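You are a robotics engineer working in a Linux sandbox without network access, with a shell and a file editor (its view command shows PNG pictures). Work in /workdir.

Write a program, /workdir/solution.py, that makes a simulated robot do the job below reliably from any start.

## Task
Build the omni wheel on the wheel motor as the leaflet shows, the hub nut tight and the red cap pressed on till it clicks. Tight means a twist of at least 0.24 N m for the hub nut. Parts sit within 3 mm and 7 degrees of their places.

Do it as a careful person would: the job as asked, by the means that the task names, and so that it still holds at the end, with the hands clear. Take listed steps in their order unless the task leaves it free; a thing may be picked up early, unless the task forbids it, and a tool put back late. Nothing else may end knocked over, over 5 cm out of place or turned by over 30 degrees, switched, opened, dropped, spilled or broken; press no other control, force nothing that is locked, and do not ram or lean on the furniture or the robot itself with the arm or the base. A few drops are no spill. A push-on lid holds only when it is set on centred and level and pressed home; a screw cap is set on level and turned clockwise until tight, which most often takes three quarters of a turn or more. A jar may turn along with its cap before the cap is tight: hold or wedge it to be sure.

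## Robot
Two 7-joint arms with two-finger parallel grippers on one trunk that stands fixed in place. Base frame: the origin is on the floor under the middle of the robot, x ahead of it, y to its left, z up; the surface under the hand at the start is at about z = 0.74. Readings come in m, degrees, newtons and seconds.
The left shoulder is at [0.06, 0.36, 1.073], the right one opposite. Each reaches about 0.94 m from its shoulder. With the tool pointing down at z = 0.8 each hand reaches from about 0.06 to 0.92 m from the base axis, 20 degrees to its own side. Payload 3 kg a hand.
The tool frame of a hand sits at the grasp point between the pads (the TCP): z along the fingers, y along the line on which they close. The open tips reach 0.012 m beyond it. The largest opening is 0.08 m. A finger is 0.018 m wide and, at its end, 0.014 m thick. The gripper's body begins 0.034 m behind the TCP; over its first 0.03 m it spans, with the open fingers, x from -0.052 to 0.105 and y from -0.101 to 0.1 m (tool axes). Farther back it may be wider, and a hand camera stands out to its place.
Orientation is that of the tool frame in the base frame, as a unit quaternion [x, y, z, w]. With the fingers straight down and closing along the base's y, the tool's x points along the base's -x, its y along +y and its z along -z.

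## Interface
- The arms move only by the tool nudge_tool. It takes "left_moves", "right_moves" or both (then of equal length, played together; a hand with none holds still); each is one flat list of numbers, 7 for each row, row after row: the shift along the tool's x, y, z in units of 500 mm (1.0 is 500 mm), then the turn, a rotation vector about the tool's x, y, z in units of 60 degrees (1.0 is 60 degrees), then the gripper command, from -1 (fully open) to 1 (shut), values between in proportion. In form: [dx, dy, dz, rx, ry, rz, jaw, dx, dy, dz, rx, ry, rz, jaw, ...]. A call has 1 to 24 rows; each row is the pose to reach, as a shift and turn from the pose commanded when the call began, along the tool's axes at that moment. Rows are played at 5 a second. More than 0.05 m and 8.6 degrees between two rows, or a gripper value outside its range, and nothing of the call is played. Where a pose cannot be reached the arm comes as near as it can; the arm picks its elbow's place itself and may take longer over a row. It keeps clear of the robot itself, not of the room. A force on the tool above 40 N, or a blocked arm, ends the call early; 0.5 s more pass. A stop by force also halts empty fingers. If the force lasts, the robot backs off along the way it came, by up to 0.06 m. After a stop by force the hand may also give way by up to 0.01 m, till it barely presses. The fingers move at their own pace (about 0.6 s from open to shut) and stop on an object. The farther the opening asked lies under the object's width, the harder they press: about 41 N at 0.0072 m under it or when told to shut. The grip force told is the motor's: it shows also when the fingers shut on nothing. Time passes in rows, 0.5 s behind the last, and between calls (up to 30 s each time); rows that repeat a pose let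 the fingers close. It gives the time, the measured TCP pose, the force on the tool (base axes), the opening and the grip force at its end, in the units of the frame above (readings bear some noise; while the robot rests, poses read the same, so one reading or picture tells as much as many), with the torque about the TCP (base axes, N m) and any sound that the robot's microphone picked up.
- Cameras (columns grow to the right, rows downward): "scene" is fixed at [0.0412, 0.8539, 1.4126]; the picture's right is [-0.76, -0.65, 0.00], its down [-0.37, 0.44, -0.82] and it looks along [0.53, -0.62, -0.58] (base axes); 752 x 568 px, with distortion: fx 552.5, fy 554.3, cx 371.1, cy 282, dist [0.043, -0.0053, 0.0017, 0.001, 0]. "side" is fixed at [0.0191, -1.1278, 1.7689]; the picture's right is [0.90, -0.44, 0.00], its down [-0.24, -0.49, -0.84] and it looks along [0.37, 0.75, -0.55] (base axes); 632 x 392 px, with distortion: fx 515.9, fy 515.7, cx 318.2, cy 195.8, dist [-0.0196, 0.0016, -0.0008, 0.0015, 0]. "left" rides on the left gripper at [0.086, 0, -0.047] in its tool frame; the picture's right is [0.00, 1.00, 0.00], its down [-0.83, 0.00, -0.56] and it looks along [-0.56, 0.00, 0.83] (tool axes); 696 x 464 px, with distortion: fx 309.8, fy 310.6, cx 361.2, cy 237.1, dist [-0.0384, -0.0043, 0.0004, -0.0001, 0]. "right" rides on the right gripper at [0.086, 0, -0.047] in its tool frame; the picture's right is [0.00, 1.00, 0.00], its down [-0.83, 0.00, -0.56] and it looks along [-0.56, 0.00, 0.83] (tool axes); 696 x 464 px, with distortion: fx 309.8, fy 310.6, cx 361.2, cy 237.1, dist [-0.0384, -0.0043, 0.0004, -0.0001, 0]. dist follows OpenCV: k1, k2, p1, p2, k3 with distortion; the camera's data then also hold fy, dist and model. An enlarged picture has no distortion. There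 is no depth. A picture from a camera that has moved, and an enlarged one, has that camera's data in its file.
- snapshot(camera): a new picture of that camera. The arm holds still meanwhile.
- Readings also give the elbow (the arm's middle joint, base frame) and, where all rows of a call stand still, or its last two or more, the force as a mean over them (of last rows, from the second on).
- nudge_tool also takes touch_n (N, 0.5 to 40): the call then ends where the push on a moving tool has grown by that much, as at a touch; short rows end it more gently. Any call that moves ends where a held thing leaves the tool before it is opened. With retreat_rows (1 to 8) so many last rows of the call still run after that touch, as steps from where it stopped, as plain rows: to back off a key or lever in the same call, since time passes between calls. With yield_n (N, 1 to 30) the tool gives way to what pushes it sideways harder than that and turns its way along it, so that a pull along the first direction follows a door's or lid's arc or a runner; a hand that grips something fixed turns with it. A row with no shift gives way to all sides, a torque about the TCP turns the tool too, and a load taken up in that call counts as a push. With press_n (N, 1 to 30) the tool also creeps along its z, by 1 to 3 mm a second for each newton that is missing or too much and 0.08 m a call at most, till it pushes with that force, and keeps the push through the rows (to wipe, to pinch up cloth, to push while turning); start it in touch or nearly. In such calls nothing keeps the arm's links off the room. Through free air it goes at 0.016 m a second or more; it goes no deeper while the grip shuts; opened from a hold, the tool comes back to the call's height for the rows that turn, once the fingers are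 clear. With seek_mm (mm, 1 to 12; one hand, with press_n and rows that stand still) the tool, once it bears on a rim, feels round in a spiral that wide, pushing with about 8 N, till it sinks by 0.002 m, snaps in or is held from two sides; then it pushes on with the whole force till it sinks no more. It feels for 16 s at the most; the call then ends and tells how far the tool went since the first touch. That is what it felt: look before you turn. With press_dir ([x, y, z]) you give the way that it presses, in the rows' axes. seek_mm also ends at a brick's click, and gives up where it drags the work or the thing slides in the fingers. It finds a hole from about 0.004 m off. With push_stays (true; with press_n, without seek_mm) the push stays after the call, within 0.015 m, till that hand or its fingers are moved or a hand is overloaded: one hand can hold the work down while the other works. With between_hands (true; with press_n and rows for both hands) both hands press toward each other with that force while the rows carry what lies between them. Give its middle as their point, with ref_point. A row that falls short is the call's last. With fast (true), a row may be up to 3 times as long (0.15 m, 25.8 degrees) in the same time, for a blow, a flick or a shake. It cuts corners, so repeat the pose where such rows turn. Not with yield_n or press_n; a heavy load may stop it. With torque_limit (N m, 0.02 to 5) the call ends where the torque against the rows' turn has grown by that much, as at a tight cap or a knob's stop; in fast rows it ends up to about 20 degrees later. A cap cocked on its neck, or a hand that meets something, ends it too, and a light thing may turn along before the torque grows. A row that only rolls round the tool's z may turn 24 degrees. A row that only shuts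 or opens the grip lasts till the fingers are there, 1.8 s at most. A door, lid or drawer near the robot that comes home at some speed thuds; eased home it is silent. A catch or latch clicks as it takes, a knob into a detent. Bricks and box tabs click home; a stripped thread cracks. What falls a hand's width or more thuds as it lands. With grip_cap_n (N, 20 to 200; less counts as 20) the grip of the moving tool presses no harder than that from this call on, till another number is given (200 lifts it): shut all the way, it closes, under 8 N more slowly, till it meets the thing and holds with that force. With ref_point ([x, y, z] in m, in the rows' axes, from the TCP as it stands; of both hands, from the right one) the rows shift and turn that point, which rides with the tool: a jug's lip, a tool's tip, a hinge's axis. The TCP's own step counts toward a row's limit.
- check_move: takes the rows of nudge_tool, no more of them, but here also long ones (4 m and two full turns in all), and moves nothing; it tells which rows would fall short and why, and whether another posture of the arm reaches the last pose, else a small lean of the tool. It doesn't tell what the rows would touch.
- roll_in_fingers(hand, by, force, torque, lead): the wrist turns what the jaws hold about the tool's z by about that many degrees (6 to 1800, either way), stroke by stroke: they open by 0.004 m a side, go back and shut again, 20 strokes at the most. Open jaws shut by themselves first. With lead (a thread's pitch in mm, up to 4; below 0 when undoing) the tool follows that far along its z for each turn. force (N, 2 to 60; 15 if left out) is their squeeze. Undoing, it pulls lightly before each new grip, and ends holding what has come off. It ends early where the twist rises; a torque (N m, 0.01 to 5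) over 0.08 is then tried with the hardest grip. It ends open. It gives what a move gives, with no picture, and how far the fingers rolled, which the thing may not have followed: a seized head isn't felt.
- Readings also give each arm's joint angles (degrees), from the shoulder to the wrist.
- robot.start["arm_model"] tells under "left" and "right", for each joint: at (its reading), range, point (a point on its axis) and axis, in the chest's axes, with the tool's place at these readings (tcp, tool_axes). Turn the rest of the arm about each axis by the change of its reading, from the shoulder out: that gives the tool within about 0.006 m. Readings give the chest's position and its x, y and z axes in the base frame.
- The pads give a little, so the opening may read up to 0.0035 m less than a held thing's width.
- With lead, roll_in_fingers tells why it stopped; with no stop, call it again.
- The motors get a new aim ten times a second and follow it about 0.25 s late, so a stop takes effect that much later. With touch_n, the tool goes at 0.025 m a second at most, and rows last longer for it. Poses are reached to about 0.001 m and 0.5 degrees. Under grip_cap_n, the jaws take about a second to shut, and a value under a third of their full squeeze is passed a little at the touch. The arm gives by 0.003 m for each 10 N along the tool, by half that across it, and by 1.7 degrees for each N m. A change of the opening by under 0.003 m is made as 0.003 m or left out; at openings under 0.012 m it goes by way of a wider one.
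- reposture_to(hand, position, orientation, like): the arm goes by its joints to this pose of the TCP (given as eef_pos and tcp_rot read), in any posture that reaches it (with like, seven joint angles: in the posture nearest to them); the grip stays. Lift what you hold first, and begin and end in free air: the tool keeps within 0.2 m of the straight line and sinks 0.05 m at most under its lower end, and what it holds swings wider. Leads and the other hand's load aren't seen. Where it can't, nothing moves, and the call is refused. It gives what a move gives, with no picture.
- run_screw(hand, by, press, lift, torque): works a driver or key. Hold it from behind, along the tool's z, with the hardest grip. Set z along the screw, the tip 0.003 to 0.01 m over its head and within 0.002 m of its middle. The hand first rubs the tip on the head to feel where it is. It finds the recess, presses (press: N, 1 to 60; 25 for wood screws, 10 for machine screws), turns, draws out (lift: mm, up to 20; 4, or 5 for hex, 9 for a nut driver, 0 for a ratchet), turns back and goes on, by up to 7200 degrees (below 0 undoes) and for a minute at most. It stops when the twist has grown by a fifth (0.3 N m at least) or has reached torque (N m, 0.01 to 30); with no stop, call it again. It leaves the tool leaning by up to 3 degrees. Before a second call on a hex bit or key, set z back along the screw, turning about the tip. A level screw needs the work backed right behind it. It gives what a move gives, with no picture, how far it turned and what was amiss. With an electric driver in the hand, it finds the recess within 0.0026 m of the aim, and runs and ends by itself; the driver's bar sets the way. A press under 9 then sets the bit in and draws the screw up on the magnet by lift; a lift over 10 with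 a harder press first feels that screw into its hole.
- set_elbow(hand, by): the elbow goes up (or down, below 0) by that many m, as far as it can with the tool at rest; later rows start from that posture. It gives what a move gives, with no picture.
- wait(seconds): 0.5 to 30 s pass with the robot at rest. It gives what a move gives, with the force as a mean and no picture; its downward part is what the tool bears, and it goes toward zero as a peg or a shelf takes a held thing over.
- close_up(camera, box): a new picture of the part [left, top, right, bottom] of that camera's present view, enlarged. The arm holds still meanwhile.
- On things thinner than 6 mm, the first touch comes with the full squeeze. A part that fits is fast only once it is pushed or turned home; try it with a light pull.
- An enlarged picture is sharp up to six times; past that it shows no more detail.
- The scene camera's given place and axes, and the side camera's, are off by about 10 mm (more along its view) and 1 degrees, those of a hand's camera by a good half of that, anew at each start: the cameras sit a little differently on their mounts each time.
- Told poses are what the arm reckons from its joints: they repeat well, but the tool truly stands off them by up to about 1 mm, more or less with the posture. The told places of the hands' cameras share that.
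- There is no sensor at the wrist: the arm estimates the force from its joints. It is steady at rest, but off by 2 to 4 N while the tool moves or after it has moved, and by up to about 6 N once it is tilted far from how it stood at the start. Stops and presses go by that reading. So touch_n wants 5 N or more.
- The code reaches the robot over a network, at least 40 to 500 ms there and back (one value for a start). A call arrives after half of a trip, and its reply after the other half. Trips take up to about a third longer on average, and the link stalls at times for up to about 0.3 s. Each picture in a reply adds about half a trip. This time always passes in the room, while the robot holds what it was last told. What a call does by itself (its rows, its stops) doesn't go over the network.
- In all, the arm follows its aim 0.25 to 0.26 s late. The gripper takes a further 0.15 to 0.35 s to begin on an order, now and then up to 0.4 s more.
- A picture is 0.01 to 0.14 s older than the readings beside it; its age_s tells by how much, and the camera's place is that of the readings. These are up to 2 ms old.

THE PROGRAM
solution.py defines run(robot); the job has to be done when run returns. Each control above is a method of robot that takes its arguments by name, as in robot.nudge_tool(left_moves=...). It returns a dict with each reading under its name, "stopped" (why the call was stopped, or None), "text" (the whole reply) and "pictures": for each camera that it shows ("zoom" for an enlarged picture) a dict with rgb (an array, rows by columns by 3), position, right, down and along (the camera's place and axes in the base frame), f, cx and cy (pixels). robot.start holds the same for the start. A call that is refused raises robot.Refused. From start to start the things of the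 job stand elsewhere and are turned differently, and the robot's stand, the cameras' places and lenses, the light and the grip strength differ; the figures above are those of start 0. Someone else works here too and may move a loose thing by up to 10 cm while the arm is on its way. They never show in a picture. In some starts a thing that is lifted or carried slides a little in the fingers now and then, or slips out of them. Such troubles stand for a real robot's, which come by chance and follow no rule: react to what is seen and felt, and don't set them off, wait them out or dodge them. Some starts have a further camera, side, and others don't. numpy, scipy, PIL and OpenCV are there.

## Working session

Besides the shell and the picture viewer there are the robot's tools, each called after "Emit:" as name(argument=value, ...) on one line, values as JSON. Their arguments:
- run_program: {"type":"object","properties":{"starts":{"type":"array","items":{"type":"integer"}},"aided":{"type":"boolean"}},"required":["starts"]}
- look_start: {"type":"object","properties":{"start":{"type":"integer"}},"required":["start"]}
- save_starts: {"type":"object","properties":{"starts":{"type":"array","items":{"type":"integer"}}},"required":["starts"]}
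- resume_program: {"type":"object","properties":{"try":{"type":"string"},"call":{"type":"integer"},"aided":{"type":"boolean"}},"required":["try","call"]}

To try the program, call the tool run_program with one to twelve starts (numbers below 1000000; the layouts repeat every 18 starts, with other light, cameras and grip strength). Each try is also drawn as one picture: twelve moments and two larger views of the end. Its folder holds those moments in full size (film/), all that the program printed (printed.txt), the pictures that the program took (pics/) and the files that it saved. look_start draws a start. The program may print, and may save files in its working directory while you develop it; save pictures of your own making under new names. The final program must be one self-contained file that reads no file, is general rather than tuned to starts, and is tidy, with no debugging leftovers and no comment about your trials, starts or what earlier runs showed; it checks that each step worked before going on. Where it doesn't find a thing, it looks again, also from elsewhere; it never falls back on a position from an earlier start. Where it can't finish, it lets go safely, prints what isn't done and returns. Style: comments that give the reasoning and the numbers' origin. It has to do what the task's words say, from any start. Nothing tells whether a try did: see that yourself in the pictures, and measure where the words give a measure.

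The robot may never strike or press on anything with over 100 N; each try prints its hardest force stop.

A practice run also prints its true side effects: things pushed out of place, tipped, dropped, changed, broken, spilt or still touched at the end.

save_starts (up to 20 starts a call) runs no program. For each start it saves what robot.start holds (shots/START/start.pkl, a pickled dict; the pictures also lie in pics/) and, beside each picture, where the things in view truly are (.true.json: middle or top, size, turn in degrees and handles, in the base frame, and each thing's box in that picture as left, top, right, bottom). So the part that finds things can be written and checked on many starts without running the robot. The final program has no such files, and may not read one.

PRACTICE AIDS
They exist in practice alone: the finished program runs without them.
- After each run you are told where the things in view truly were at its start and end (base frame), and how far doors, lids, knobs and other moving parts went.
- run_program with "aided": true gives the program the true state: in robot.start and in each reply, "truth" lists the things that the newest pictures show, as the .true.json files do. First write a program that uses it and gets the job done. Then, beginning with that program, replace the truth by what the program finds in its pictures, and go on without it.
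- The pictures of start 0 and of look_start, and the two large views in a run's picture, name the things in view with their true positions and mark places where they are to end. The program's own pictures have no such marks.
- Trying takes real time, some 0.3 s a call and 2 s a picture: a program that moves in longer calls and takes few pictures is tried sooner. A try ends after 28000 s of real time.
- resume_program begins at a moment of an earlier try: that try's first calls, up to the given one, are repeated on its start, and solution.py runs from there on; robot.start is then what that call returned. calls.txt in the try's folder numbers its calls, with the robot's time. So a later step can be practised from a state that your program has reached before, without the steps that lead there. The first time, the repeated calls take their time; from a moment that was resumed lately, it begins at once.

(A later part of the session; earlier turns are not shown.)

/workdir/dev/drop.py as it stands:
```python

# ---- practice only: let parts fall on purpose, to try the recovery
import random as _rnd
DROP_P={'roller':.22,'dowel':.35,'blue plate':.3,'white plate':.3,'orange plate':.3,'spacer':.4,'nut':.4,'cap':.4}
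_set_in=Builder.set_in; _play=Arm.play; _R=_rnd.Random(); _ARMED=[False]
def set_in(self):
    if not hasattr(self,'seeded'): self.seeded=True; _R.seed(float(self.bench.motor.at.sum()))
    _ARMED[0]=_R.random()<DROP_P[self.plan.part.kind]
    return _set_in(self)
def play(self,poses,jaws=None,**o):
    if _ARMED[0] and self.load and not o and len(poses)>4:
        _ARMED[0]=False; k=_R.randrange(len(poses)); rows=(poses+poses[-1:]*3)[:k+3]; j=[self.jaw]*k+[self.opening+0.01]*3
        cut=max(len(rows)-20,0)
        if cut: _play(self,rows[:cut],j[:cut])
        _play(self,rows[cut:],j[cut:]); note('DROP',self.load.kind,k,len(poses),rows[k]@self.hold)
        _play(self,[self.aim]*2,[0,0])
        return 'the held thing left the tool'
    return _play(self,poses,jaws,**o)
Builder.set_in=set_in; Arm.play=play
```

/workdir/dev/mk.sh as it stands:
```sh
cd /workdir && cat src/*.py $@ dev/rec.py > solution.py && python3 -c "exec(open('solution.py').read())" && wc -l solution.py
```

```bash
cd /workdir && cat src/g_bench.py
```

```text
# --------------------------------------------------------------------------
# The bench: what stands where, and how the hands get about
# --------------------------------------------------------------------------

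KIT = ("block", "rack", *PLATE_HEIGHT, *RING_HEIGHT)
ON_BENCH = leeway([10, 10, 1.5], [0.3, 0.3, 10])
UNKNOWN_MOUNT = leeway([20, 20, 10], [1, 1, 10])  # till it is measured how the camera sits on the hand
FOUND = 0.5  # edge support from which a fit is believed
ROUND_WHEEL = 0.115  # the wheel's radius, half a roller's length, and room to cut corners


@dataclass(eq=False)
class Thing:
    kind: str
    pose: np.ndarray
    holder: "Thing" = None  # the rack, block or motor that it sits on

    @property
    def shape(self):
        return SHAPES[self.kind]

    @property
    def at(self):
        return self.pose[:3, 3]


def filled(kind):
    """The thing's shape; of a rack or block, the edges that show whether it is full or not."""
    shape = Shape().add(SHAPES[kind], np.eye(4))
    part, places = CONTENTS.get(kind, (None, []))
    for place in places:
        shape.add(SHAPES[part], place, edges=False)
    return shape


def span(shape, T, margin):
    """Points that a picture has to show to have the shape in it, with a margin."""
    return (carry(T, shape.corners)[:, None] + ball(np.zeros(3), margin)).reshape(-1, 3)


def cover(things, view):
    """1 for the pixels within the things' convex outlines."""
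    inside = np.zeros(view.size[::-1], np.float32)
    for thing in things:
        pixels, depth = view.project(carry(thing.pose, thing.shape.corners))
        if depth.max() > 0.03:
            cv2.fillConvexPoly(inside, cv2.convexHull(np.int32(pixels.clip(-1e6, 1e6))), 1)
    return inside


class Bench:
    def __init__(self, robot):
        self.robot = robot
        self.arms = [Arm(robot, "left"), Arm(robot, "right")]
        self.z = 0.74  # as the task gives it, till the motor's foot is measured
        self.things = []
        self.motor = None
        self.hues = {}  # of the bench top, for each hand's camera
        self.unparked = list(self.arms)
        self.enlarged = []  # places that the search for a lost part has already had a close look at

    def loose(self, kind):
        return [thing for thing in self.things if thing.kind == kind and thing.holder is not self.motor]

    def on(self, holder):
        return [thing for thing in self.things if thing.holder is holder]

    def blinds(self, *but):
        return [(thing.shape, thing.pose) for thing in self.things if thing not in but]

    def cloud(self, *but):
        return np.concatenate([np.zeros((0, 3))] + [carry(T, shape.cloud) for shape, T in self.blinds(*but)])

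    def move(self, thing, T):
        """Note a new pose; what sits on the thing goes along."""
        change = T @ inv(thing.pose)
        for each in (thing, *self.on(thing)):
            each.pose = change @ each.pose

    def forget(self, thing):
        self.things = [each for each in self.things if thing not in (each, each.holder)]

    def clearance(self, shape, T, cloud, most=0.03):
        """How far the shape at T keeps from the cloud and the bench top, up to `most`."""
        local = carry(inv(T), cloud)
        near = ((local > shape.corners.min(0) - most) & (local < shape.corners.max(0) + most)).all(1)
        return min(shape.distance(local[near]).min(initial=most), carry(T, shape.corners)[:, 2].min() - self.z)

    # ---- getting about

    def detour(self, arm, A, B):
        """Corners that take a part round the wheel, not across it, where a fall would spoil the work."""
        fractions = np.linspace(0, 1, 60)
        line = (arm.between(A, B, fractions)[:, :3, 3] - self.motor.at) * [1, 1, 0]
        radii = np.linalg.norm(line, axis=1)
        if min(radii[0], radii[-1]) < 0.045:  # to or from the hub: one corner, where the height may change
            near = fractions[radii < ROUND_WHEEL + 2 * np.linalg.norm(arm.hold[:3, 3])]
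            return list(arm.between(A, B, [t for t in near[[0, -1]] if 0 < t < 1] or [0]))
        if radii.min() > ROUND_WHEEL:
            return []
        first, last = (heading(point) for point in line[radii <= ROUND_WHEEL][[0, -1]])
        short = wrapped(last - first)
        for arc in (short, short - 360 * np.sign(short)):
            angles = first + np.linspace(0, arc, int(abs(arc) / 50) + 2)
            corners = [carry(turn("z", angle), [ROUND_WHEEL, 0, 0]) for angle in angles]
            covered = np.cumsum(np.linalg.norm(np.diff([line[0], *corners], axis=0), axis=1) + MM)
            poses = arm.between(A, B, covered / covered[-1])
            poses[:, :2, 3] = (self.motor.at + corners)[:, :2]
            if arm.postures(poses)[1].max() < 1.2:
                return list(poses)
        return []

    def route(self, arm, goal, direct=False):
        """Up, across and down, no higher than it takes to pass everything by 2 cm."""
        cloud = self.cloud()
        hand = Shape().add(HAND_BODY, np.eye(4), False).add(finger_solids(arm.opening), np.eye(4), False)
        if arm.load:
            low, high = arm.load.shape.corners.min(0) / MM, arm.load.shape.corners.max(0) / MM
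            hand.box(*np.c_[low, high].ravel(), frame=arm.hold)
        corners = [arm.aim, *(self.detour(arm, arm.aim, goal) if arm.load and not direct else []), goal]
        lowest, levels = min(arm.aim[2, 3], goal[2, 3]), []
        corners[1:-1] = [raised(T, lowest - T[2, 3]) for T in corners[1:-1]]
        for leg in zip(corners, corners[1:]):
            for z in lowest + np.arange(0, 0.35, 0.01):
                A, B = (no_lower_than(z, T) for T in leg)
                if all(self.clearance(hand, T, cloud) > 0.02 for T in [A, *arm.rows_between(A, B, 0.02)][::-1]):
                    break
            levels.append(z)
        route = corners[:1]
        for k in range(len(levels)):
            z = min(max(levels[:k + 1]), max(levels[k:]))  # no dips between two high legs
            route += [no_lower_than(z, T) for T in corners[k:k + 2]]
        return [B for A, B in zip(route, route[1:] + [goal]) if not np.allclose(A, B, atol=1e-4)] or [goal]

    def make_room(self, arm):
        for other in self.unparked:
            if other is not arm:
                self.park(other)

    def out_of_reach(self, arm, route):
        self.make_room(arm)
        return arm.out_of_reach(route)

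    def travel(self, arm, goal, jaw=None):
        for attempt in range(3):
            if attempt == 2:  # from there the arm sets out in a plain posture
                self.park(arm)
            route = self.route(arm, goal, direct=attempt > 0)
            if self.out_of_reach(arm, route) is None:
                self.unparked = [arm]
                return arm.go(*route, jaw=jaw)
        raise Trouble(f"the {arm.side} arm can't get there")

    def park(self, arm):
        """Beside its own shoulder, out of the other arm's way and high above the bench."""
        rest = hand_pose((arm.shoulder[0] + 0.3, arm.shoulder[1] + 0.19 * arm.outward, self.z + 0.36), 20 * arm.outward)
        arm.go(*self.route(arm, rest))
        arm.straighten()
        self.unparked = [other for other in self.unparked if other is not arm]

    def look_at(self, point, distance, yaws=range(0, 360, 45), arms=None, dislike=lambda eye: 0):
        """Bring a hand's camera to an easy pose that looks down on the point. Gives that arm, or None."""
        cloud, choices = self.cloud(), []
        for arm in arms or self.arms:
            poses = [arm.looking_at(point, distance * farther, arm.bearing(point) + yaw, pitch)
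                     for yaw in yaws for pitch in (-15, 0, 20) for farther in (1, 1.4)]
            for T, strain in zip(poses, arm.postures(poses)[1]):
                if strain < 1 and self.clearance(HAND_BODY, T, cloud, 0.07) > 0.06:
                    eye = (T @ arm.mount)[:3, 3]
                    choices.append((strain + apart(arm.tool, T)[1] / 400 + angle_between(eye - point, UP) / 100 + dislike(eye)
                                    + 2 * np.linalg.norm(eye - point) / distance + np.linalg.norm(point - arm.shoulder)
                                    + 0.1 * (arm not in self.unparked), arm, T))
        for _, arm, T in sorted(choices, key=lambda choice: choice[0])[:6]:
            if self.out_of_reach(arm, self.route(arm, T)) is None:
                self.unparked = [arm]
                arm.go(*self.route(arm, T), jaw=None if arm.load else WIDE_OPEN)
                return arm
        return None

    # ---- finding things

    def overview(self, arm):
        """The hand camera's whole view, and its hues against the bench top's."""
        view = arm.picture()
        hues = hue_picture(view)
        if arm not in self.hues:
            self.hues[arm] = bench_hue(view, self.z)
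        return view, hues - self.hues[arm]

    def spot(self, arm, kind, view, hues, spread=ON_BENCH):
        """Enlarge the likeliest patches till the thing's edges fit one. Gives the thing or None."""
        shape = filled(kind)
        view.blinds, own = view.blinds + self.blinds(), view.blinds
        guesses = candidates(kind, view, hues, self.z)
        view.blinds = own
        for merit, rough in guesses[:3]:
            if merit < 0.6 * guesses[0][0] or merit < (0.15 if kind in PLATE_HEIGHT else 0.4):
                break
            if view.sees(carry(rough, shape.cloud), self.blinds()).mean() < 0.8:
                continue
            zoom = arm.picture(span(shape, rough, 0.015))
            T, support = pin_down(kind, shape, rough, zoom, 0.025, spread, self.blinds())
            note("spot", kind, f"merit {merit:.2f} support {support:.2f}", T, see=(zoom, [(shape, T)]))
            if support > FOUND:
                thing = Thing(kind, T)
                self.things.append(thing)
                if kind in CONTENTS:
                    view.tone = tone_picture(CONTENTS[kind][0], view, hues)
                    self.count_contents(thing, view, zoom)
                return thing
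        return None

    def count_contents(self, holder, view, zoom):
        """By edges and by tone, as an empty rack's rails look much like a roller's ends."""
        kind, places = CONTENTS[holder.kind]
        for place in places:
            T, support = fit(SHAPES[kind], holder.pose @ place, [zoom], leeway([0.5] * 3, [1] * 3), self.blinds(), MM)
            note("  holds", kind, f"{support:.2f} {view.tone_at(carry(T, SHAPES[kind].core)).mean():.2f}")
            if support * view.tone_at(carry(T, SHAPES[kind].core)).mean() > 0.3:
                self.things.append(Thing(kind, holder.pose @ place, holder))

    def survey(self, kinds, about=None):
        """Look for these things, first round a point and then all over the bench. Gives those not found."""
        kinds = list(kinds)
        points = [self.motor.at + (x, y, 0) for x in (0, 0.15, -0.2) for y in (-0.2, 0.25, 0)]
        if about is not None:
            points = [np.r_[about[:2], self.z]] + sorted(points, key=lambda point: np.linalg.norm(point - about))
        for point in points:
            arm = self.look_at(point, 0.45) if kinds else None
            if arm:
                view, hues = self.overview(arm)
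                kinds = [kind for kind in kinds if not self.spot(arm, kind, view, hues)]
        return kinds

    def locate(self, kind, about, sockets):
        """Look for a part that fell near a point, then farther and farther off. Gives its pose or None.

        `sockets` are the poses that it would have in the holes and notches that it may have dropped into."""
        hunches = [T for T in sockets if np.linalg.norm(T[:2, 3] - about[:2]) < 0.025]
        about, eyes = np.r_[about[:2], self.z], []
        others = [np.array([x, y, self.z]) for x in (0.42, 0.72) for y in np.arange(-0.45, 0.7, 0.25)]
        for point in [about] * 3 + sorted(others, key=lambda point: np.linalg.norm(point - about)):
            arm = self.look_at(point, 0.36, dislike=lambda new: 2 * any(np.linalg.norm(new - eye) < 0.16 for eye in eyes))
            if not arm:
                continue
            eyes.append((arm.tool @ arm.mount)[:3, 3])
            for _, T, zoom in self.first_looks(arm, kind, point, hunches if point is about else ())[:2]:
                T = self.second_look(kind, T, zoom)
                if T is not None and (any(alike(kind, T, socket) for socket in sockets) or self.can_rest(kind, T)):
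                    return T
        return None

    def first_looks(self, arm, kind, point, hunches):
        """Enlarge what might be the part. Gives (merit, pose, picture) of the fair matches, the best first."""
        view, hues = self.overview(arm)
        view, looks = self.unexplained(view), []
        view.tone = tone_picture(kind, view, hues)
        for rough in chain(hunches, self.sightings(kind, point, view)):
            self.enlarged.append(rough[:3, 3])
            zoom = self.enlarge(arm, kind, rough)
            T, support = self.examine(kind, rough, [zoom])
            tone = view.tone_at(carry(T, SHAPES[kind].core)).mean()
            note("  look", kind, f"{support:.2f} {tone:.2f}", T, see=(zoom, [(SHAPES[kind], T)]))
            ray = unit(T[:3, 3] - zoom.eye)  # along it, the rough pose is as good as the fit
            looks.append((support * min(tone / 0.6, 1), shift(*ray * (ray @ (rough - T)[:3, 3]) / 2) @ T, zoom))
            if looks[-1][0] > 0.7:
                break
        return sorted((look for look in looks if look[0] > 0.3), key=lambda look: -look[0])

    def second_look(self, kind, T, first):
        """A picture from another side gives the depth and sorts out chance likenesses. Gives the pose or None."""
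        arm = self.look_at(T[:3, 3], 0.26, dislike=lambda eye: (
            2 * (angle_between(T[:3, 3] - eye, T[:3, 3] - first.eye) < 20) + 3 * self.hidden(kind, T, eye)))
        if not arm:
            return None
        shape, second = SHAPES[kind], self.enlarge(arm, kind, T)
        T, _ = self.examine(kind, T, [first, second])
        support = (self.evidence(kind, T, first) + self.evidence(kind, T, second)) / 2
        note("  second", kind, f"{support:.2f}", T, self.can_rest(kind, T), see=(second, [(shape, T)]))
        if support < 0.38:
            return None
        for thing in self.on(None):  # what the part lies against has to be known from the same picture
            if thing.shape.distance(carry(inv(thing.pose) @ T, shape.cloud)).min() < 0.01:
                neighbour, support = self.refit(thing, second)
                if support > FOUND:
                    self.move(thing, neighbour)
        return T

    def evidence(self, kind, T, view):
        """The edge support in one view, which may have the part a millimetre off from where another has it."""
        shape, blinds = SHAPES[kind], self.blinds()
        T, support = search(shape, [nudged(T, np.r_[0, 0, 0, np.radians(yaw) * UP]) for yaw in (0, -2.5, 2.5)],
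                            disc_of_shifts(2 * MM, MM), MM, [view], leeway([1] * 3, [1.5] * 3), blinds)
        if kind == "dowel":  # a rail's shadow mimics its two straight lines, but goes on beyond its ends
            support -= max(edge_support(shape, T @ shift(z=end * (2 * DOWEL_HALF + 2) * MM), [view], blinds)
                           for end in (-1, 1))
        return support

    def examine(self, kind, rough, views):
        """The part's best pose near the first view's ray through a rough one, and its edge support."""
        shape, middle, blinds, fits = SHAPES[kind], carry(rough, middle_of(kind)), self.blinds(), []
        grid = (5 if kind in PLATE_HEIGHT else 2.5) * MM
        ray = unit(middle - views[0].eye)
        depths = np.arange(-0.04, 0.041, max(1.5 * grid, 8 * MM * (len(views) == 1)))
        shifts = (disc_of_shifts(3 * grid, grid)[:, None] + depths[:, None] * ray).reshape(-1, 3)
        for rest, period in rests(kind):
            guesses = [shift(*middle) @ T for T in attitudes(kind, rest, period, grid, (20, 40))]
            fits.append(search(shape, guesses, shifts, grid, views, leeway([5] * 3, [8] * 3), blinds,
                               possible=self.may_lie(kind, guesses, shifts)))
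        T, _ = max(fits, key=lambda found: found[1] * sum(telling(shape, found[0], view) for view in views))
        if kind in PLATE_HEIGHT:
            T = turned_to_holes(kind, T, views)
        T, support = fit(shape, T, views, leeway([3] * 3, [8] * 3), blinds, 4 * MM)
        flat = self.laid_flat(kind, T)
        if flat is not None:
            T, _ = fit(shape, flat, views, leeway([3, 3, 0.3], [0.1, 0.1, 8]), blinds, 3 * MM)
        if kind not in PLATE_HEIGHT:  # any spin about a round part's axis will do; the grips want x downward
            T = T @ turn("z", heading(-T[2, :2]))
        return T, support

    def laid_flat(self, kind, T):
        """The pose flat on the bench, if T is nearly that. A part's shadow is apt to draw the fit down."""
        middle, cloud = carry(T, middle_of(kind)), SHAPES[kind].cloud
        lean = np.cross(T[:3, 2], UP * np.sign(T[2, 2]) if abs(T[2, 2]) > 0.7 else unit(T[:3, 2] * [1, 1, 0]))
        flat = nudged(shift(*middle), np.r_[0, 0, 0, lean]) @ shift(*-middle) @ T
        flat = raised(flat, self.z - carry(flat, cloud)[:, 2].min())
        above = (carry(T, cloud) - carry(flat, cloud))[:, 2]
        slack = 2.5 * MM if self.to_things(carry(flat, cloud)).min() < 0 else 6 * MM  # it may lie on a low edge
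        return flat if -8 * MM < above.min() and above.max() < slack else None

    def to_things(self, points):
        """How far each point is from the known things."""
        return np.min([shape.distance(carry(inv(T), points)) for shape, T in self.blinds()], axis=0)

    def gaps(self, points):
        return np.minimum(points[:, 2] - self.z, self.to_things(points))

    def may_lie(self, kind, guesses, shifts):
        """For each guess and shift: does the part lie flat on the bench, or above it and near a prop?"""
        propped = self.to_things(carry(guesses[0], middle_of(kind)) + shifts) < radius_of(kind)
        under = np.array([[carry(T, SHAPES[kind].corners)[:, 2].min()] for T in guesses]) + shifts[:, 2] - self.z
        flat = np.array([[not 0.01 < abs(T[2, 2]) < 0.99] for T in guesses])
        return (under > -4 * MM) & (propped | flat & (under < 4 * MM))

    def can_rest(self, kind, T):
        """A real part neither floats nor sticks in another thing, nor is it one that is known."""
        return (-4 * MM < self.gaps(carry(T, SHAPES[kind].cloud)).min() < 5 * MM
                and (kind not in HOLDERS or self.gaps(T[None, :3, 3])[0] > 0)
                and len(vacant([T], [thing for thing in self.things if thing.kind == kind])) > 0)

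    def hidden(self, kind, T, eye):
        """The share of a part that other things hide from this eye."""
        points = carry(T, SHAPES[kind].cloud[::8])
        return np.any([shape.hides(carry(inv(B), points), carry(inv(B), eye)) for shape, B in self.blinds()], axis=0).mean()

    def enlarge(self, arm, kind, T):
        radius = np.linalg.norm(SHAPES[kind].corners, axis=1).max()
        return self.unexplained(arm.picture(ball(T[:3, 3], radius + 0.022)))

    def refit(self, holder, view):
        """The pose of a thing, with all that sits on it, as this picture shows it, and its edge support."""
        shape = Shape().add(holder.shape, np.eye(4))
        for each in self.on(holder):
            shape.add(each.shape, inv(holder.pose) @ each.pose)
        return search(shape, [holder.pose], disc_of_shifts(5 * MM, MM), MM, [view], leeway([3, 3, 2], [0.1, 0.1, 1]),
                      self.blinds(holder, *self.on(holder)), keep=1)

    def unexplained(self, view):
        """The view without the edges of known things, which each picture has a millimetre or two elsewhere."""
        known = []
        for holder in self.on(None):
            T, support = self.refit(holder, view)
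            change = T @ inv(holder.pose) if support > 0.3 else np.eye(4)
            known += [Thing(each.kind, change @ each.pose) for each in (holder, *self.on(holder))]
            known += [Thing("lettering", change @ holder.pose)] * (holder is self.motor)
        # The leaflet is left out whole, as its drawings look like parts.
        view.heeded = (other_edges([(thing.shape, thing.pose) for thing in known], view)
                       * (1 - cover([thing for thing in known if thing.kind == "leaflet"], view)))
        return view

    def sightings(self, kind, point, view):
        """Rough poses of the part round the point, on the bench or on top of something, the likeliest first."""
        shape, middle, small = SHAPES[kind], middle_of(kind), kind not in PLATE_HEIGHT
        grid = (2.5 if small else 5) * MM
        turned = [T for rest, period in rests(kind) for T in attitudes(kind, rest, period, 1.3 * grid, [30])]
        heights = [carry(rest, middle)[2] for rest, _ in rests(kind)]
        layers = min(heights) + np.arange(0, SHAFT_TOP * MM, 8 * MM)
        middles = (point + disc_of_shifts(0.2, grid)[:, None] + layers[:, None] * UP).reshape(-1, 3)
        if small:
            edges = edge_maps(view, 2 * (min(heights) + 2 * grid) * view.f / view.project(point)[1]).max(0)
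            middles = middles[(view.tone_at(middles) > 0.3) & (view.look_up(edges, middles) > 0.15)]
            gaps = self.gaps(middles)
            middles = middles[(gaps < max(heights) + 8 * MM) & (gaps > min(heights) - 5 * MM)]
            round_about = ball(np.zeros(3), min(heights) / 2)
            middles = middles[np.mean([view.sees(middles + step, self.blinds()) for step in round_about], axis=0) > 0.6]
        else:
            middles = middles[view.tone_at(middles[:, None] + shape.core - middle).mean(1) > 0.4]
            middles = middles[self.gaps(middles) < 0.04]
        # Tile by tile, as the outline depends on the side from which the eye looks.
        tiles = np.rint(middles / 0.08) @ [1, 100, 0]
        merit, choice = np.zeros(len(middles)), np.zeros(len(middles), int)
        for tile in (tiles == number for number in set(tiles)):
            centre = middles[tile].mean(0)
            guesses, shifts = [shift(*centre) @ T for T in turned], middles[tile] - centre
            merits = sweep(shape, guesses, shifts, grid, [view], possible=self.may_lie(kind, guesses, shifts))
            merits *= [[telling(shape, T, view)] for T in guesses]
            merit[tile], choice[tile] = merits.max(0), merits.argmax(0)

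        def in_line_with(place):
            return np.linalg.norm(np.cross(middles - view.eye, unit(place - view.eye)), axis=1) < 0.018

        for place in self.enlarged:
            merit[in_line_with(place)] *= 0.7
        # By turns on bare bench and on things, whose clutter would outshine a faint part in the open.
        on_things = view.look_up(cover(self.things, view), middles)
        for weight in [1 - on_things, on_things] * 3:
            best = (weight * merit).argmax() if (weight * merit).any() else None
            if best is not None:
                yield shift(*middles[best]) @ turned[choice[best]]
                merit[in_line_with(middles[best])] = 0

    def free_spots(self, part):
        """A few places on bare bench, well clear of the wheel and handy for both arms."""
        handy = np.array([0.45, 0.0, self.z])
        radius, cloud, spots = np.linalg.norm(part.shape.corners, axis=1).max(), self.cloud(part), []
        for sideways in (0.05, 0.35, -0.3):
            arm = self.look_at(handy + (0.03, sideways, 0), 0.45, yaws=(-45, 0, 45)) if len(spots) < 2 else None
            if not arm:
                continue
            view, hues = self.overview(arm)
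            bare = likeness(hues, BENCH_HUE)
            for spot in sorted(handy + disc_of_shifts(0.55, 0.02), key=lambda spot: np.linalg.norm(spot - handy)):
                patch = spot + disc_of_shifts(radius + 0.04, 0.008)
                if (0.38 < spot[0] < 0.7 and np.linalg.norm(spot - self.motor.at) > 0.17 + radius
                        and all(np.linalg.norm(spot - other) > 0.07 for other in (part.at, *spots))
                        and np.linalg.norm((cloud - spot)[:, :2], axis=1).min() > radius + 0.045
                        and view.sees(patch).all() and sample(bare, view.project(patch)[0][None]).min() > 0.4):
                    spots.append(spot)
        return spots[:4]

    def get_bearings(self):
        """Find motor and leaflet from high up near the robot, where nothing can be in the way."""
        self.things, self.motor = [], None
        for sideways, arm in product((0.2, 0.05, 0.4), self.arms):
            self.travel(arm, hand_pose((0.42, sideways * arm.outward, self.z + 0.4), pitch=4), WIDE_OPEN)
            view, hues = self.overview(arm)
            self.motor = self.motor or self.spot(arm, "motor", view, hues, UNKNOWN_MOUNT)
            if self.motor and self.find_leaflet(view, UNKNOWN_MOUNT):
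                break
        if not self.motor:
            raise Trouble("the motor is not to be seen")
        tool = arm.tool
        for each in self.arms:
            self.calibrate(each)
        view.camera = tool @ arm.mount
        self.find_leaflet(view, ON_BENCH)

    def find_leaflet(self, view, spread):
        """It stands somewhere behind the motor, facing the robot."""
        guesses = [shift(*self.motor.at) @ shift(0.2) @ turn("z", yaw) for yaw in range(-30, 31, 3)]
        T, support = search(SHAPES["leaflet"], guesses, disc_of_shifts(0.3, 8 * MM), 8 * MM, [view], spread)
        note("leaflet", f"{support:.2f}", T)
        if support > 0.8:
            self.things = [self.motor, Thing("leaflet", T)]
        return support > 0.8

    def calibrate(self, arm):
        """Measure how the camera sits on the hand: the motor tells which way is up, the fingers the rest."""
        for yaws in ([0], [-45], [45]):
            if not self.look_at(self.motor.at + 0.06 * UP, 0.3, yaws, arms=[arm]):
                continue
            arm.rest()
            motor_view = arm.picture(span(self.motor.shape, self.motor.pose, 0.025))
            finger_view = arm.picture(carry(arm.tool, [[0, -0.07, 0], [0, 0.07, 0]]))
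            motor, support = pin_down("motor", self.motor.shape, self.motor.pose, motor_view, 0.035, UNKNOWN_MOUNT)
            level = nudged(np.eye(4), np.r_[0, 0, 0, np.cross(motor[:3, 2], UP)])
            camera = pose(level[:3, :3] @ motor_view.camera[:3, :3], motor_view.eye)
            finger_view.camera, finger_view.blinds = camera, []
            ray = unit(arm.tool[:3, 3] - finger_view.eye)
            across = np.array([camera[:3, 0], np.cross(ray, camera[:3, 0])])
            tool, finger_support = search(finger_edges(arm.opening),
                                          [shift(*(ray * depth * MM)) @ arm.tool for depth in range(-20, 21, 2)],
                                          disc_of_shifts(0.02, MM, across), MM, [finger_view],
                                          leeway([10] * 3, [0.01, 0.01, 1]), keep=5)
            note("calibrate", arm.side, f"{support:.2f} {finger_support:.2f}",
                 see=(finger_view, [(finger_edges(arm.opening), tool)]))
            if min(support, finger_support) > 0.65:
                arm.mount = inv(tool) @ camera
                motor = arm.tool @ arm.mount @ inv(motor_view.camera) @ motor
                self.motor.pose = shift(*motor[:3, 3]) @ turn("z", heading(motor[:3, 0]))
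                self.z = motor[2, 3]
                note("  mount", (step_between(CAMERA_MOUNT, arm.mount) * [1e3, 1e3, 1e3, 57, 57, 57]).round(2), motor)
                return
        raise Trouble(f"the {arm.side} camera can't be measured in")
```

```bash
cd /workdir && sed -i "s/^DROP_P=.*/DROP_P={'roller':.12,'dowel':.15,'blue plate':.2,'white plate':.2,'orange plate':.2,'spacer':.3,'nut':.3,'cap':.3}/" dev/drop.py && sh dev/mk.sh && cat src/h_plan.py
```

```text
2193 solution.py


# --------------------------------------------------------------------------
# Choosing the hand and the grip
# --------------------------------------------------------------------------

@dataclass
class Grip:
    tool: np.ndarray  # in the part's frame
    width: float
    opening: float
    cost: float = 0.0
    builds: bool = True  # if not, it only serves to shift the part to a handier place


def tips_at(frame, pitch=0.0):
    """The tool pose whose lowest finger corner is level with the frame's origin, the pads over it."""
    sin, cos = np.sin(np.radians(pitch)), np.cos(np.radians(pitch))
    return frame @ hand_pose((3 * MM * sin, 0, FINGERTIP * cos + 8.8 * MM * abs(sin)), pitch=pitch)


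def grips_for(kind):
    """At a pitch over 54 degrees the hand's plug box would meet the bench, under -24 its camera."""
    level = inv(LYING)
    if kind == "roller":
        # By the rubber's end faces, just above the pins. The palm then lies along the wheel's rim,
        # clear of the shaft, and the fingers centre the roller in its gap.
        by_ends = level @ shift(z=2.8 * MM) @ turn("z", 90)
        return ([Grip(tips_at(by_ends, pitch), 36 * MM, 46 * MM, abs(pitch) / 40, pitch == 0) for pitch in (0, -20, 30, 50)]
                + [Grip(tips_at(level @ shift(z=low * MM), pitch), 22 * MM, 29 * MM, abs(pitch) / 40 + (low + 7) / 8, False)
                   for pitch in (0, -20, 30, 50) for low in (-7, -3)])
    if kind == "dowel":
        # The hand leans, or its palm would come down on the shaft.
        return ([Grip(tips_at(shift(side * 4.8 * MM, 0, (DOWEL_HALF - 19) * MM), side * 16), 8 * MM, 26 * MM, cost)
                 for side, cost in ((1, 0), (-1, 0.8))]
                + [Grip(tips_at(level @ shift(along * MM, 0, -3.3 * MM), pitch), 8 * MM, 20 * MM, 1.5, pitch > 0)
                   for along, pitch in ((DOWEL_HALF - 10, 50), (0, 0), (DOWEL_HALF - 3, 0), (3 - DOWEL_HALF, 0))]
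                # By its ends, where it has rolled against something.
                + [Grip(tips_at(level @ turn("z", 90) @ shift(side * 7 * MM, 0, -3.3 * MM), pitch), 2 * DOWEL_HALF * MM,
                        (2 * DOWEL_HALF + 8) * MM, 2.5 + abs(pitch) / 10, False) for side in (-1, 1) for pitch in (0, -8, 8)])
    if kind in PLATE_HEIGHT:
        # By a spoke's neck, the hub on the camera's side: the shaft then rises in front of the palm.
        # The finger has to fit between hub (radius 29) and head (46); a leaning one reaches farther.
        thin, top = kind == "orange plate", PLATE_HEIGHT[kind]
        holds = [(38.4, 0.6 if thin else top - 10.5, yaw, 0) for yaw in (0, 180)]
        holds.append((41, 0.6, 0, 20) if thin else (39.4, top - 6, 0, 25))
        return [Grip(tips_at(turn("z", FIRST_SPOKE[kind] + spoke) @ shift(out * MM, 0, low * MM) @ turn("z", yaw), pitch),
                     9 * MM, 15 * MM, pitch / 20, yaw == 0) for spoke in (0, 60, 120) for out, low, yaw, pitch in holds]
    low, width = {"spacer": 1.5, "nut": 1.5, "cap": 4}[kind], RING_WIDTH[kind] * MM
    # The grip at -40 degrees is for a part that lies on its side.
    return [Grip(tips_at(shift(-3 * MM * (pitch == -40), 0, low * MM), pitch), width, width + 14 * MM, abs(pitch) / 40)
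            for pitch in (0, 12, 25, 40, 51, -18, -40)]


def symmetries(kind):
    """The turns after which the part looks the same."""
    if kind == "roller":
        return [np.eye(4), turn("x", 180)]
    spins = [turn("z", yaw) for yaw in range(0, 360, 180 if kind in PLATE_HEIGHT else 15)]
    if kind in ("dowel", "spacer"):
        return spins + [shift(z=RING_HEIGHT.get(kind, 0) * MM) @ turn("x", 180) @ spin for spin in spins]
    return spins


def alike(kind, A, B):
    """Whether two poses of a part are the same within what the cameras can tell."""
    distance = np.linalg.norm(carry(A, middle_of(kind)) - carry(B, middle_of(kind)))
    angle = min(apart(A @ S, B)[1] if kind in PLATE_HEIGHT else angle_between((A @ S)[:3, 2], B[:3, 2])
                for S in symmetries(kind))
    return distance < 2.5 * MM and angle < (1.8 if kind in PLATE_HEIGHT else 4)


def vacant(places, things):
    return [T for T in places if all(np.linalg.norm(T[:3, 3] - thing.at) > 0.012 for thing in things)]


@dataclass
class Plan:
    arm: Arm
    part: Thing
    grip: Grip
    pick: np.ndarray  # the tool's pose in the part's frame, with the symmetry that suits
    goal: np.ndarray  # the pose that the part, as gripped, is to get
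    cost: float


def backed_off(T, distance):
    """As straight up as the pads' plane allows."""
    return shift(*(distance * unit(UP - T[2, 1] * T[:3, 1]))) @ T


def crowding(bench, T, opening, cloud):
    """The cost of a hand coming down to T: infinite where it would touch, 0 with a centimetre to spare."""
    if T[2, 2] > -0.45 or abs(T[2, 1]) > 0.75:
        return np.inf
    solids = finger_solids(opening, 0)
    above_tips = cloud[cloud[:, 2] > carry(T, solids.corners)[:, 2].min() + 2 * MM]
    fingers = bench.clearance(solids, backed_off(T, 2 * MM), above_tips, 2 * MM)
    if fingers < 0.3 * MM:
        return np.inf
    body = min(bench.clearance(HAND_BODY, backed_off(T, height), cloud, 0.012) for height in (0, 0.025, 0.05, 0.08))
    if body < 2.5 * MM:
        return np.inf
    return (1 - body / 0.012) ** 2 + (1 - fingers / (2 * MM)) ** 2 + abs(T[2, 1])


def in_line_with_shaft(bench, T):
    """The hand's camera can't tell a dowel from the shaft behind it, nor see one behind the shaft."""
    return abs(carry(inv(T), bench.motor.at)[1]) < 9 * MM


def reach_costs(arm, poses):
    """What it costs the arm to be at each pose, and how far its wrist is wound there."""
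    strain = arm.postures(poses)[1]
    wound = np.array([arm.wound_yaw(T)[1] - arm.bearing(T[:3, 3]) + 45 * arm.outward for T in poses]) / 200
    return np.where(strain < 1.6, 1.5 * strain + 0.3 * wound ** 2, np.inf), wound


def options(bench, parts, goals, building=True):
    """All ways for either hand to bring one of the parts to one of the goals, the easiest first."""
    kind, plans = parts[0].kind, []
    clouds = {part: bench.cloud(part) for part in parts}
    for grip in grips_for(kind):
        if building and not grip.builds:
            continue
        picks = [(crowding(bench, part.pose @ S @ grip.tool, grip.opening, clouds[part]), part, S @ grip.tool)
                 for part in parts for S in symmetries(kind)]
        picks = [pick for pick in picks if pick[0] < np.inf]
        places = [(crowding(bench, goal @ S @ grip.tool, grip.width + 5 * MM, clouds[parts[0]])
                   + (kind == "dowel" and in_line_with_shaft(bench, goal @ S @ grip.tool)), goal @ S)
                  for goal in goals for S in symmetries(kind) if picks]
        places = [place for place in places if place[0] < np.inf]
        for arm in bench.arms if places else []:
            starts = zip(picks, *reach_costs(arm, [part.pose @ pick for _, part, pick in picks]))
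            ends = list(zip(places, *reach_costs(arm, [goal @ grip.tool for _, goal in places])))
            for (first, part, pick), reach, wound in starts:
                # Each hand takes from its own end of the rack, which leaves the other what it can reach.
                # But rollers near the motor go first, since the growing wheel shuts them in.
                first += (grip.cost + reach + 0.4 * (arm not in bench.unparked) + 1.5 * np.linalg.norm(part.at - arm.shoulder)
                          - 40 * (part.holder is not None) * max(0.19 - np.linalg.norm(part.at - bench.motor.at), 0))
                plans += [Plan(arm, part, grip, pick, goal, first + second + there + 0.3 * abs(wound - wound_there))
                          for (second, goal), there, wound_there in ends if first + there < np.inf]
    return sorted(plans, key=lambda plan: plan.cost)


def first_in_reach(bench, plans):
    """The first of the plans that the robot itself agrees to, or None."""
    for _ in range(12):
        if not plans:
            break
        plan = plans[0]
        pick, place = plan.part.pose @ plan.pick, plan.goal @ plan.grip.tool
        missed = bench.out_of_reach(plan.arm, [raised(pick, 0.12), pick, raised(pick, 0.16), raised(place, 0.1), place])
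        if missed is None:
            note("plan", plan.part.kind, plan.arm.side, f"cost {plan.cost:.2f} of {len(plans)}",
                 *(f"{lean_and_yaw(T)[1]:.0f}/{angle_between(T[:3, 2], -UP):.0f}" for T in (pick, place)))
            return plan
        plans = [other for other in plans if other.arm is not plan.arm or not any(
            np.linalg.norm((T - missed)[:2, 3]) < 0.03 and np.linalg.norm((T - missed)[:3, :3]) < 0.4
            for T in (other.part.pose @ other.pick, other.goal @ other.grip.tool))]
    return None
```

```bash
cd /workdir && cat src/a_base.py && cat dev/ed.py
```

```text
import re
from contextlib import suppress
from dataclasses import dataclass
from functools import cached_property
from itertools import chain, product

import cv2
import numpy as np
from numpy.linalg import inv
from scipy.spatial.transform import Rotation

MM = 0.001
UP = np.array([0.0, 0.0, 1.0])


# --------------------------------------------------------------------------
# Poses: 4 x 4 matrices, lengths in metres, angles in degrees
# --------------------------------------------------------------------------

def pose(axes=None, at=(0, 0, 0)):
    T = np.eye(4)
    if axes is not None:
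        T[:3, :3] = axes
    T[:3, 3] = at
    return T


def shift(x=0.0, y=0.0, z=0.0):
    return pose(at=(x, y, z))


def turn(axis, degrees):
    c, s = np.cos(np.radians(degrees)), np.sin(np.radians(degrees))
    i, j = {"x": (1, 2), "y": (2, 0), "z": (0, 1)}[axis]
    T = np.eye(4)
    T[i, i], T[i, j], T[j, i], T[j, j] = c, -s, s, c
    return T


def carry(T, points):
    return np.asarray(points) @ T[:3, :3].T + T[:3, 3]


def raised(T, height):
    return shift(z=height) @ T


def no_lower_than(z, T):
    return raised(T, max(z - T[2, 3], 0))


def unit(v):
    return v / np.maximum(np.linalg.norm(v, axis=-1, keepdims=True), 1e-12)


def nudged(T, step):
    """T after a shift and a turn (rotation vector, radians) about its origin, in the outer axes."""
    return pose(Rotation.from_rotvec(step[3:]).as_matrix() @ T[:3, :3], T[:3, 3] + step[:3])


def step_between(A, B):
    """The step for which nudged(A, step) is B."""
    return np.r_[B[:3, 3] - A[:3, 3], Rotation.from_matrix(B[:3, :3] @ A[:3, :3].T).as_rotvec()]


def apart(A, B):
    """Distance and angle between two poses."""
    step = step_between(A, B)
    return np.linalg.norm(step[:3]), np.degrees(np.linalg.norm(step[3:]))


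def heading(v):
    return np.degrees(np.arctan2(v[1], v[0]))


def levelled(T):
    return shift(*T[:3, 3]) @ turn("z", heading(T[:3, 0]))


def angle_between(a, b):
    return np.degrees(np.arccos(np.clip(unit(a) @ unit(b), -1, 1)))


def wrapped(degrees):
    return (degrees + 180) % 360 - 180
def sub(p,old,new):
    p='/workdir/src/'+p; s=open(p).read(); assert s.count(old)==1,(p,old,s.count(old)); open(p,'w').write(s.replace(old,new))
def between(p,a,b,new):
    p='/workdir/src/'+p; s=open(p).read(); assert s.count(a)==1,(a,s.count(a)); i=s.index(a); j=s.index(b,i+1) if b else len(s); open(p,'w').write(s[:i]+new+s[j:])
```

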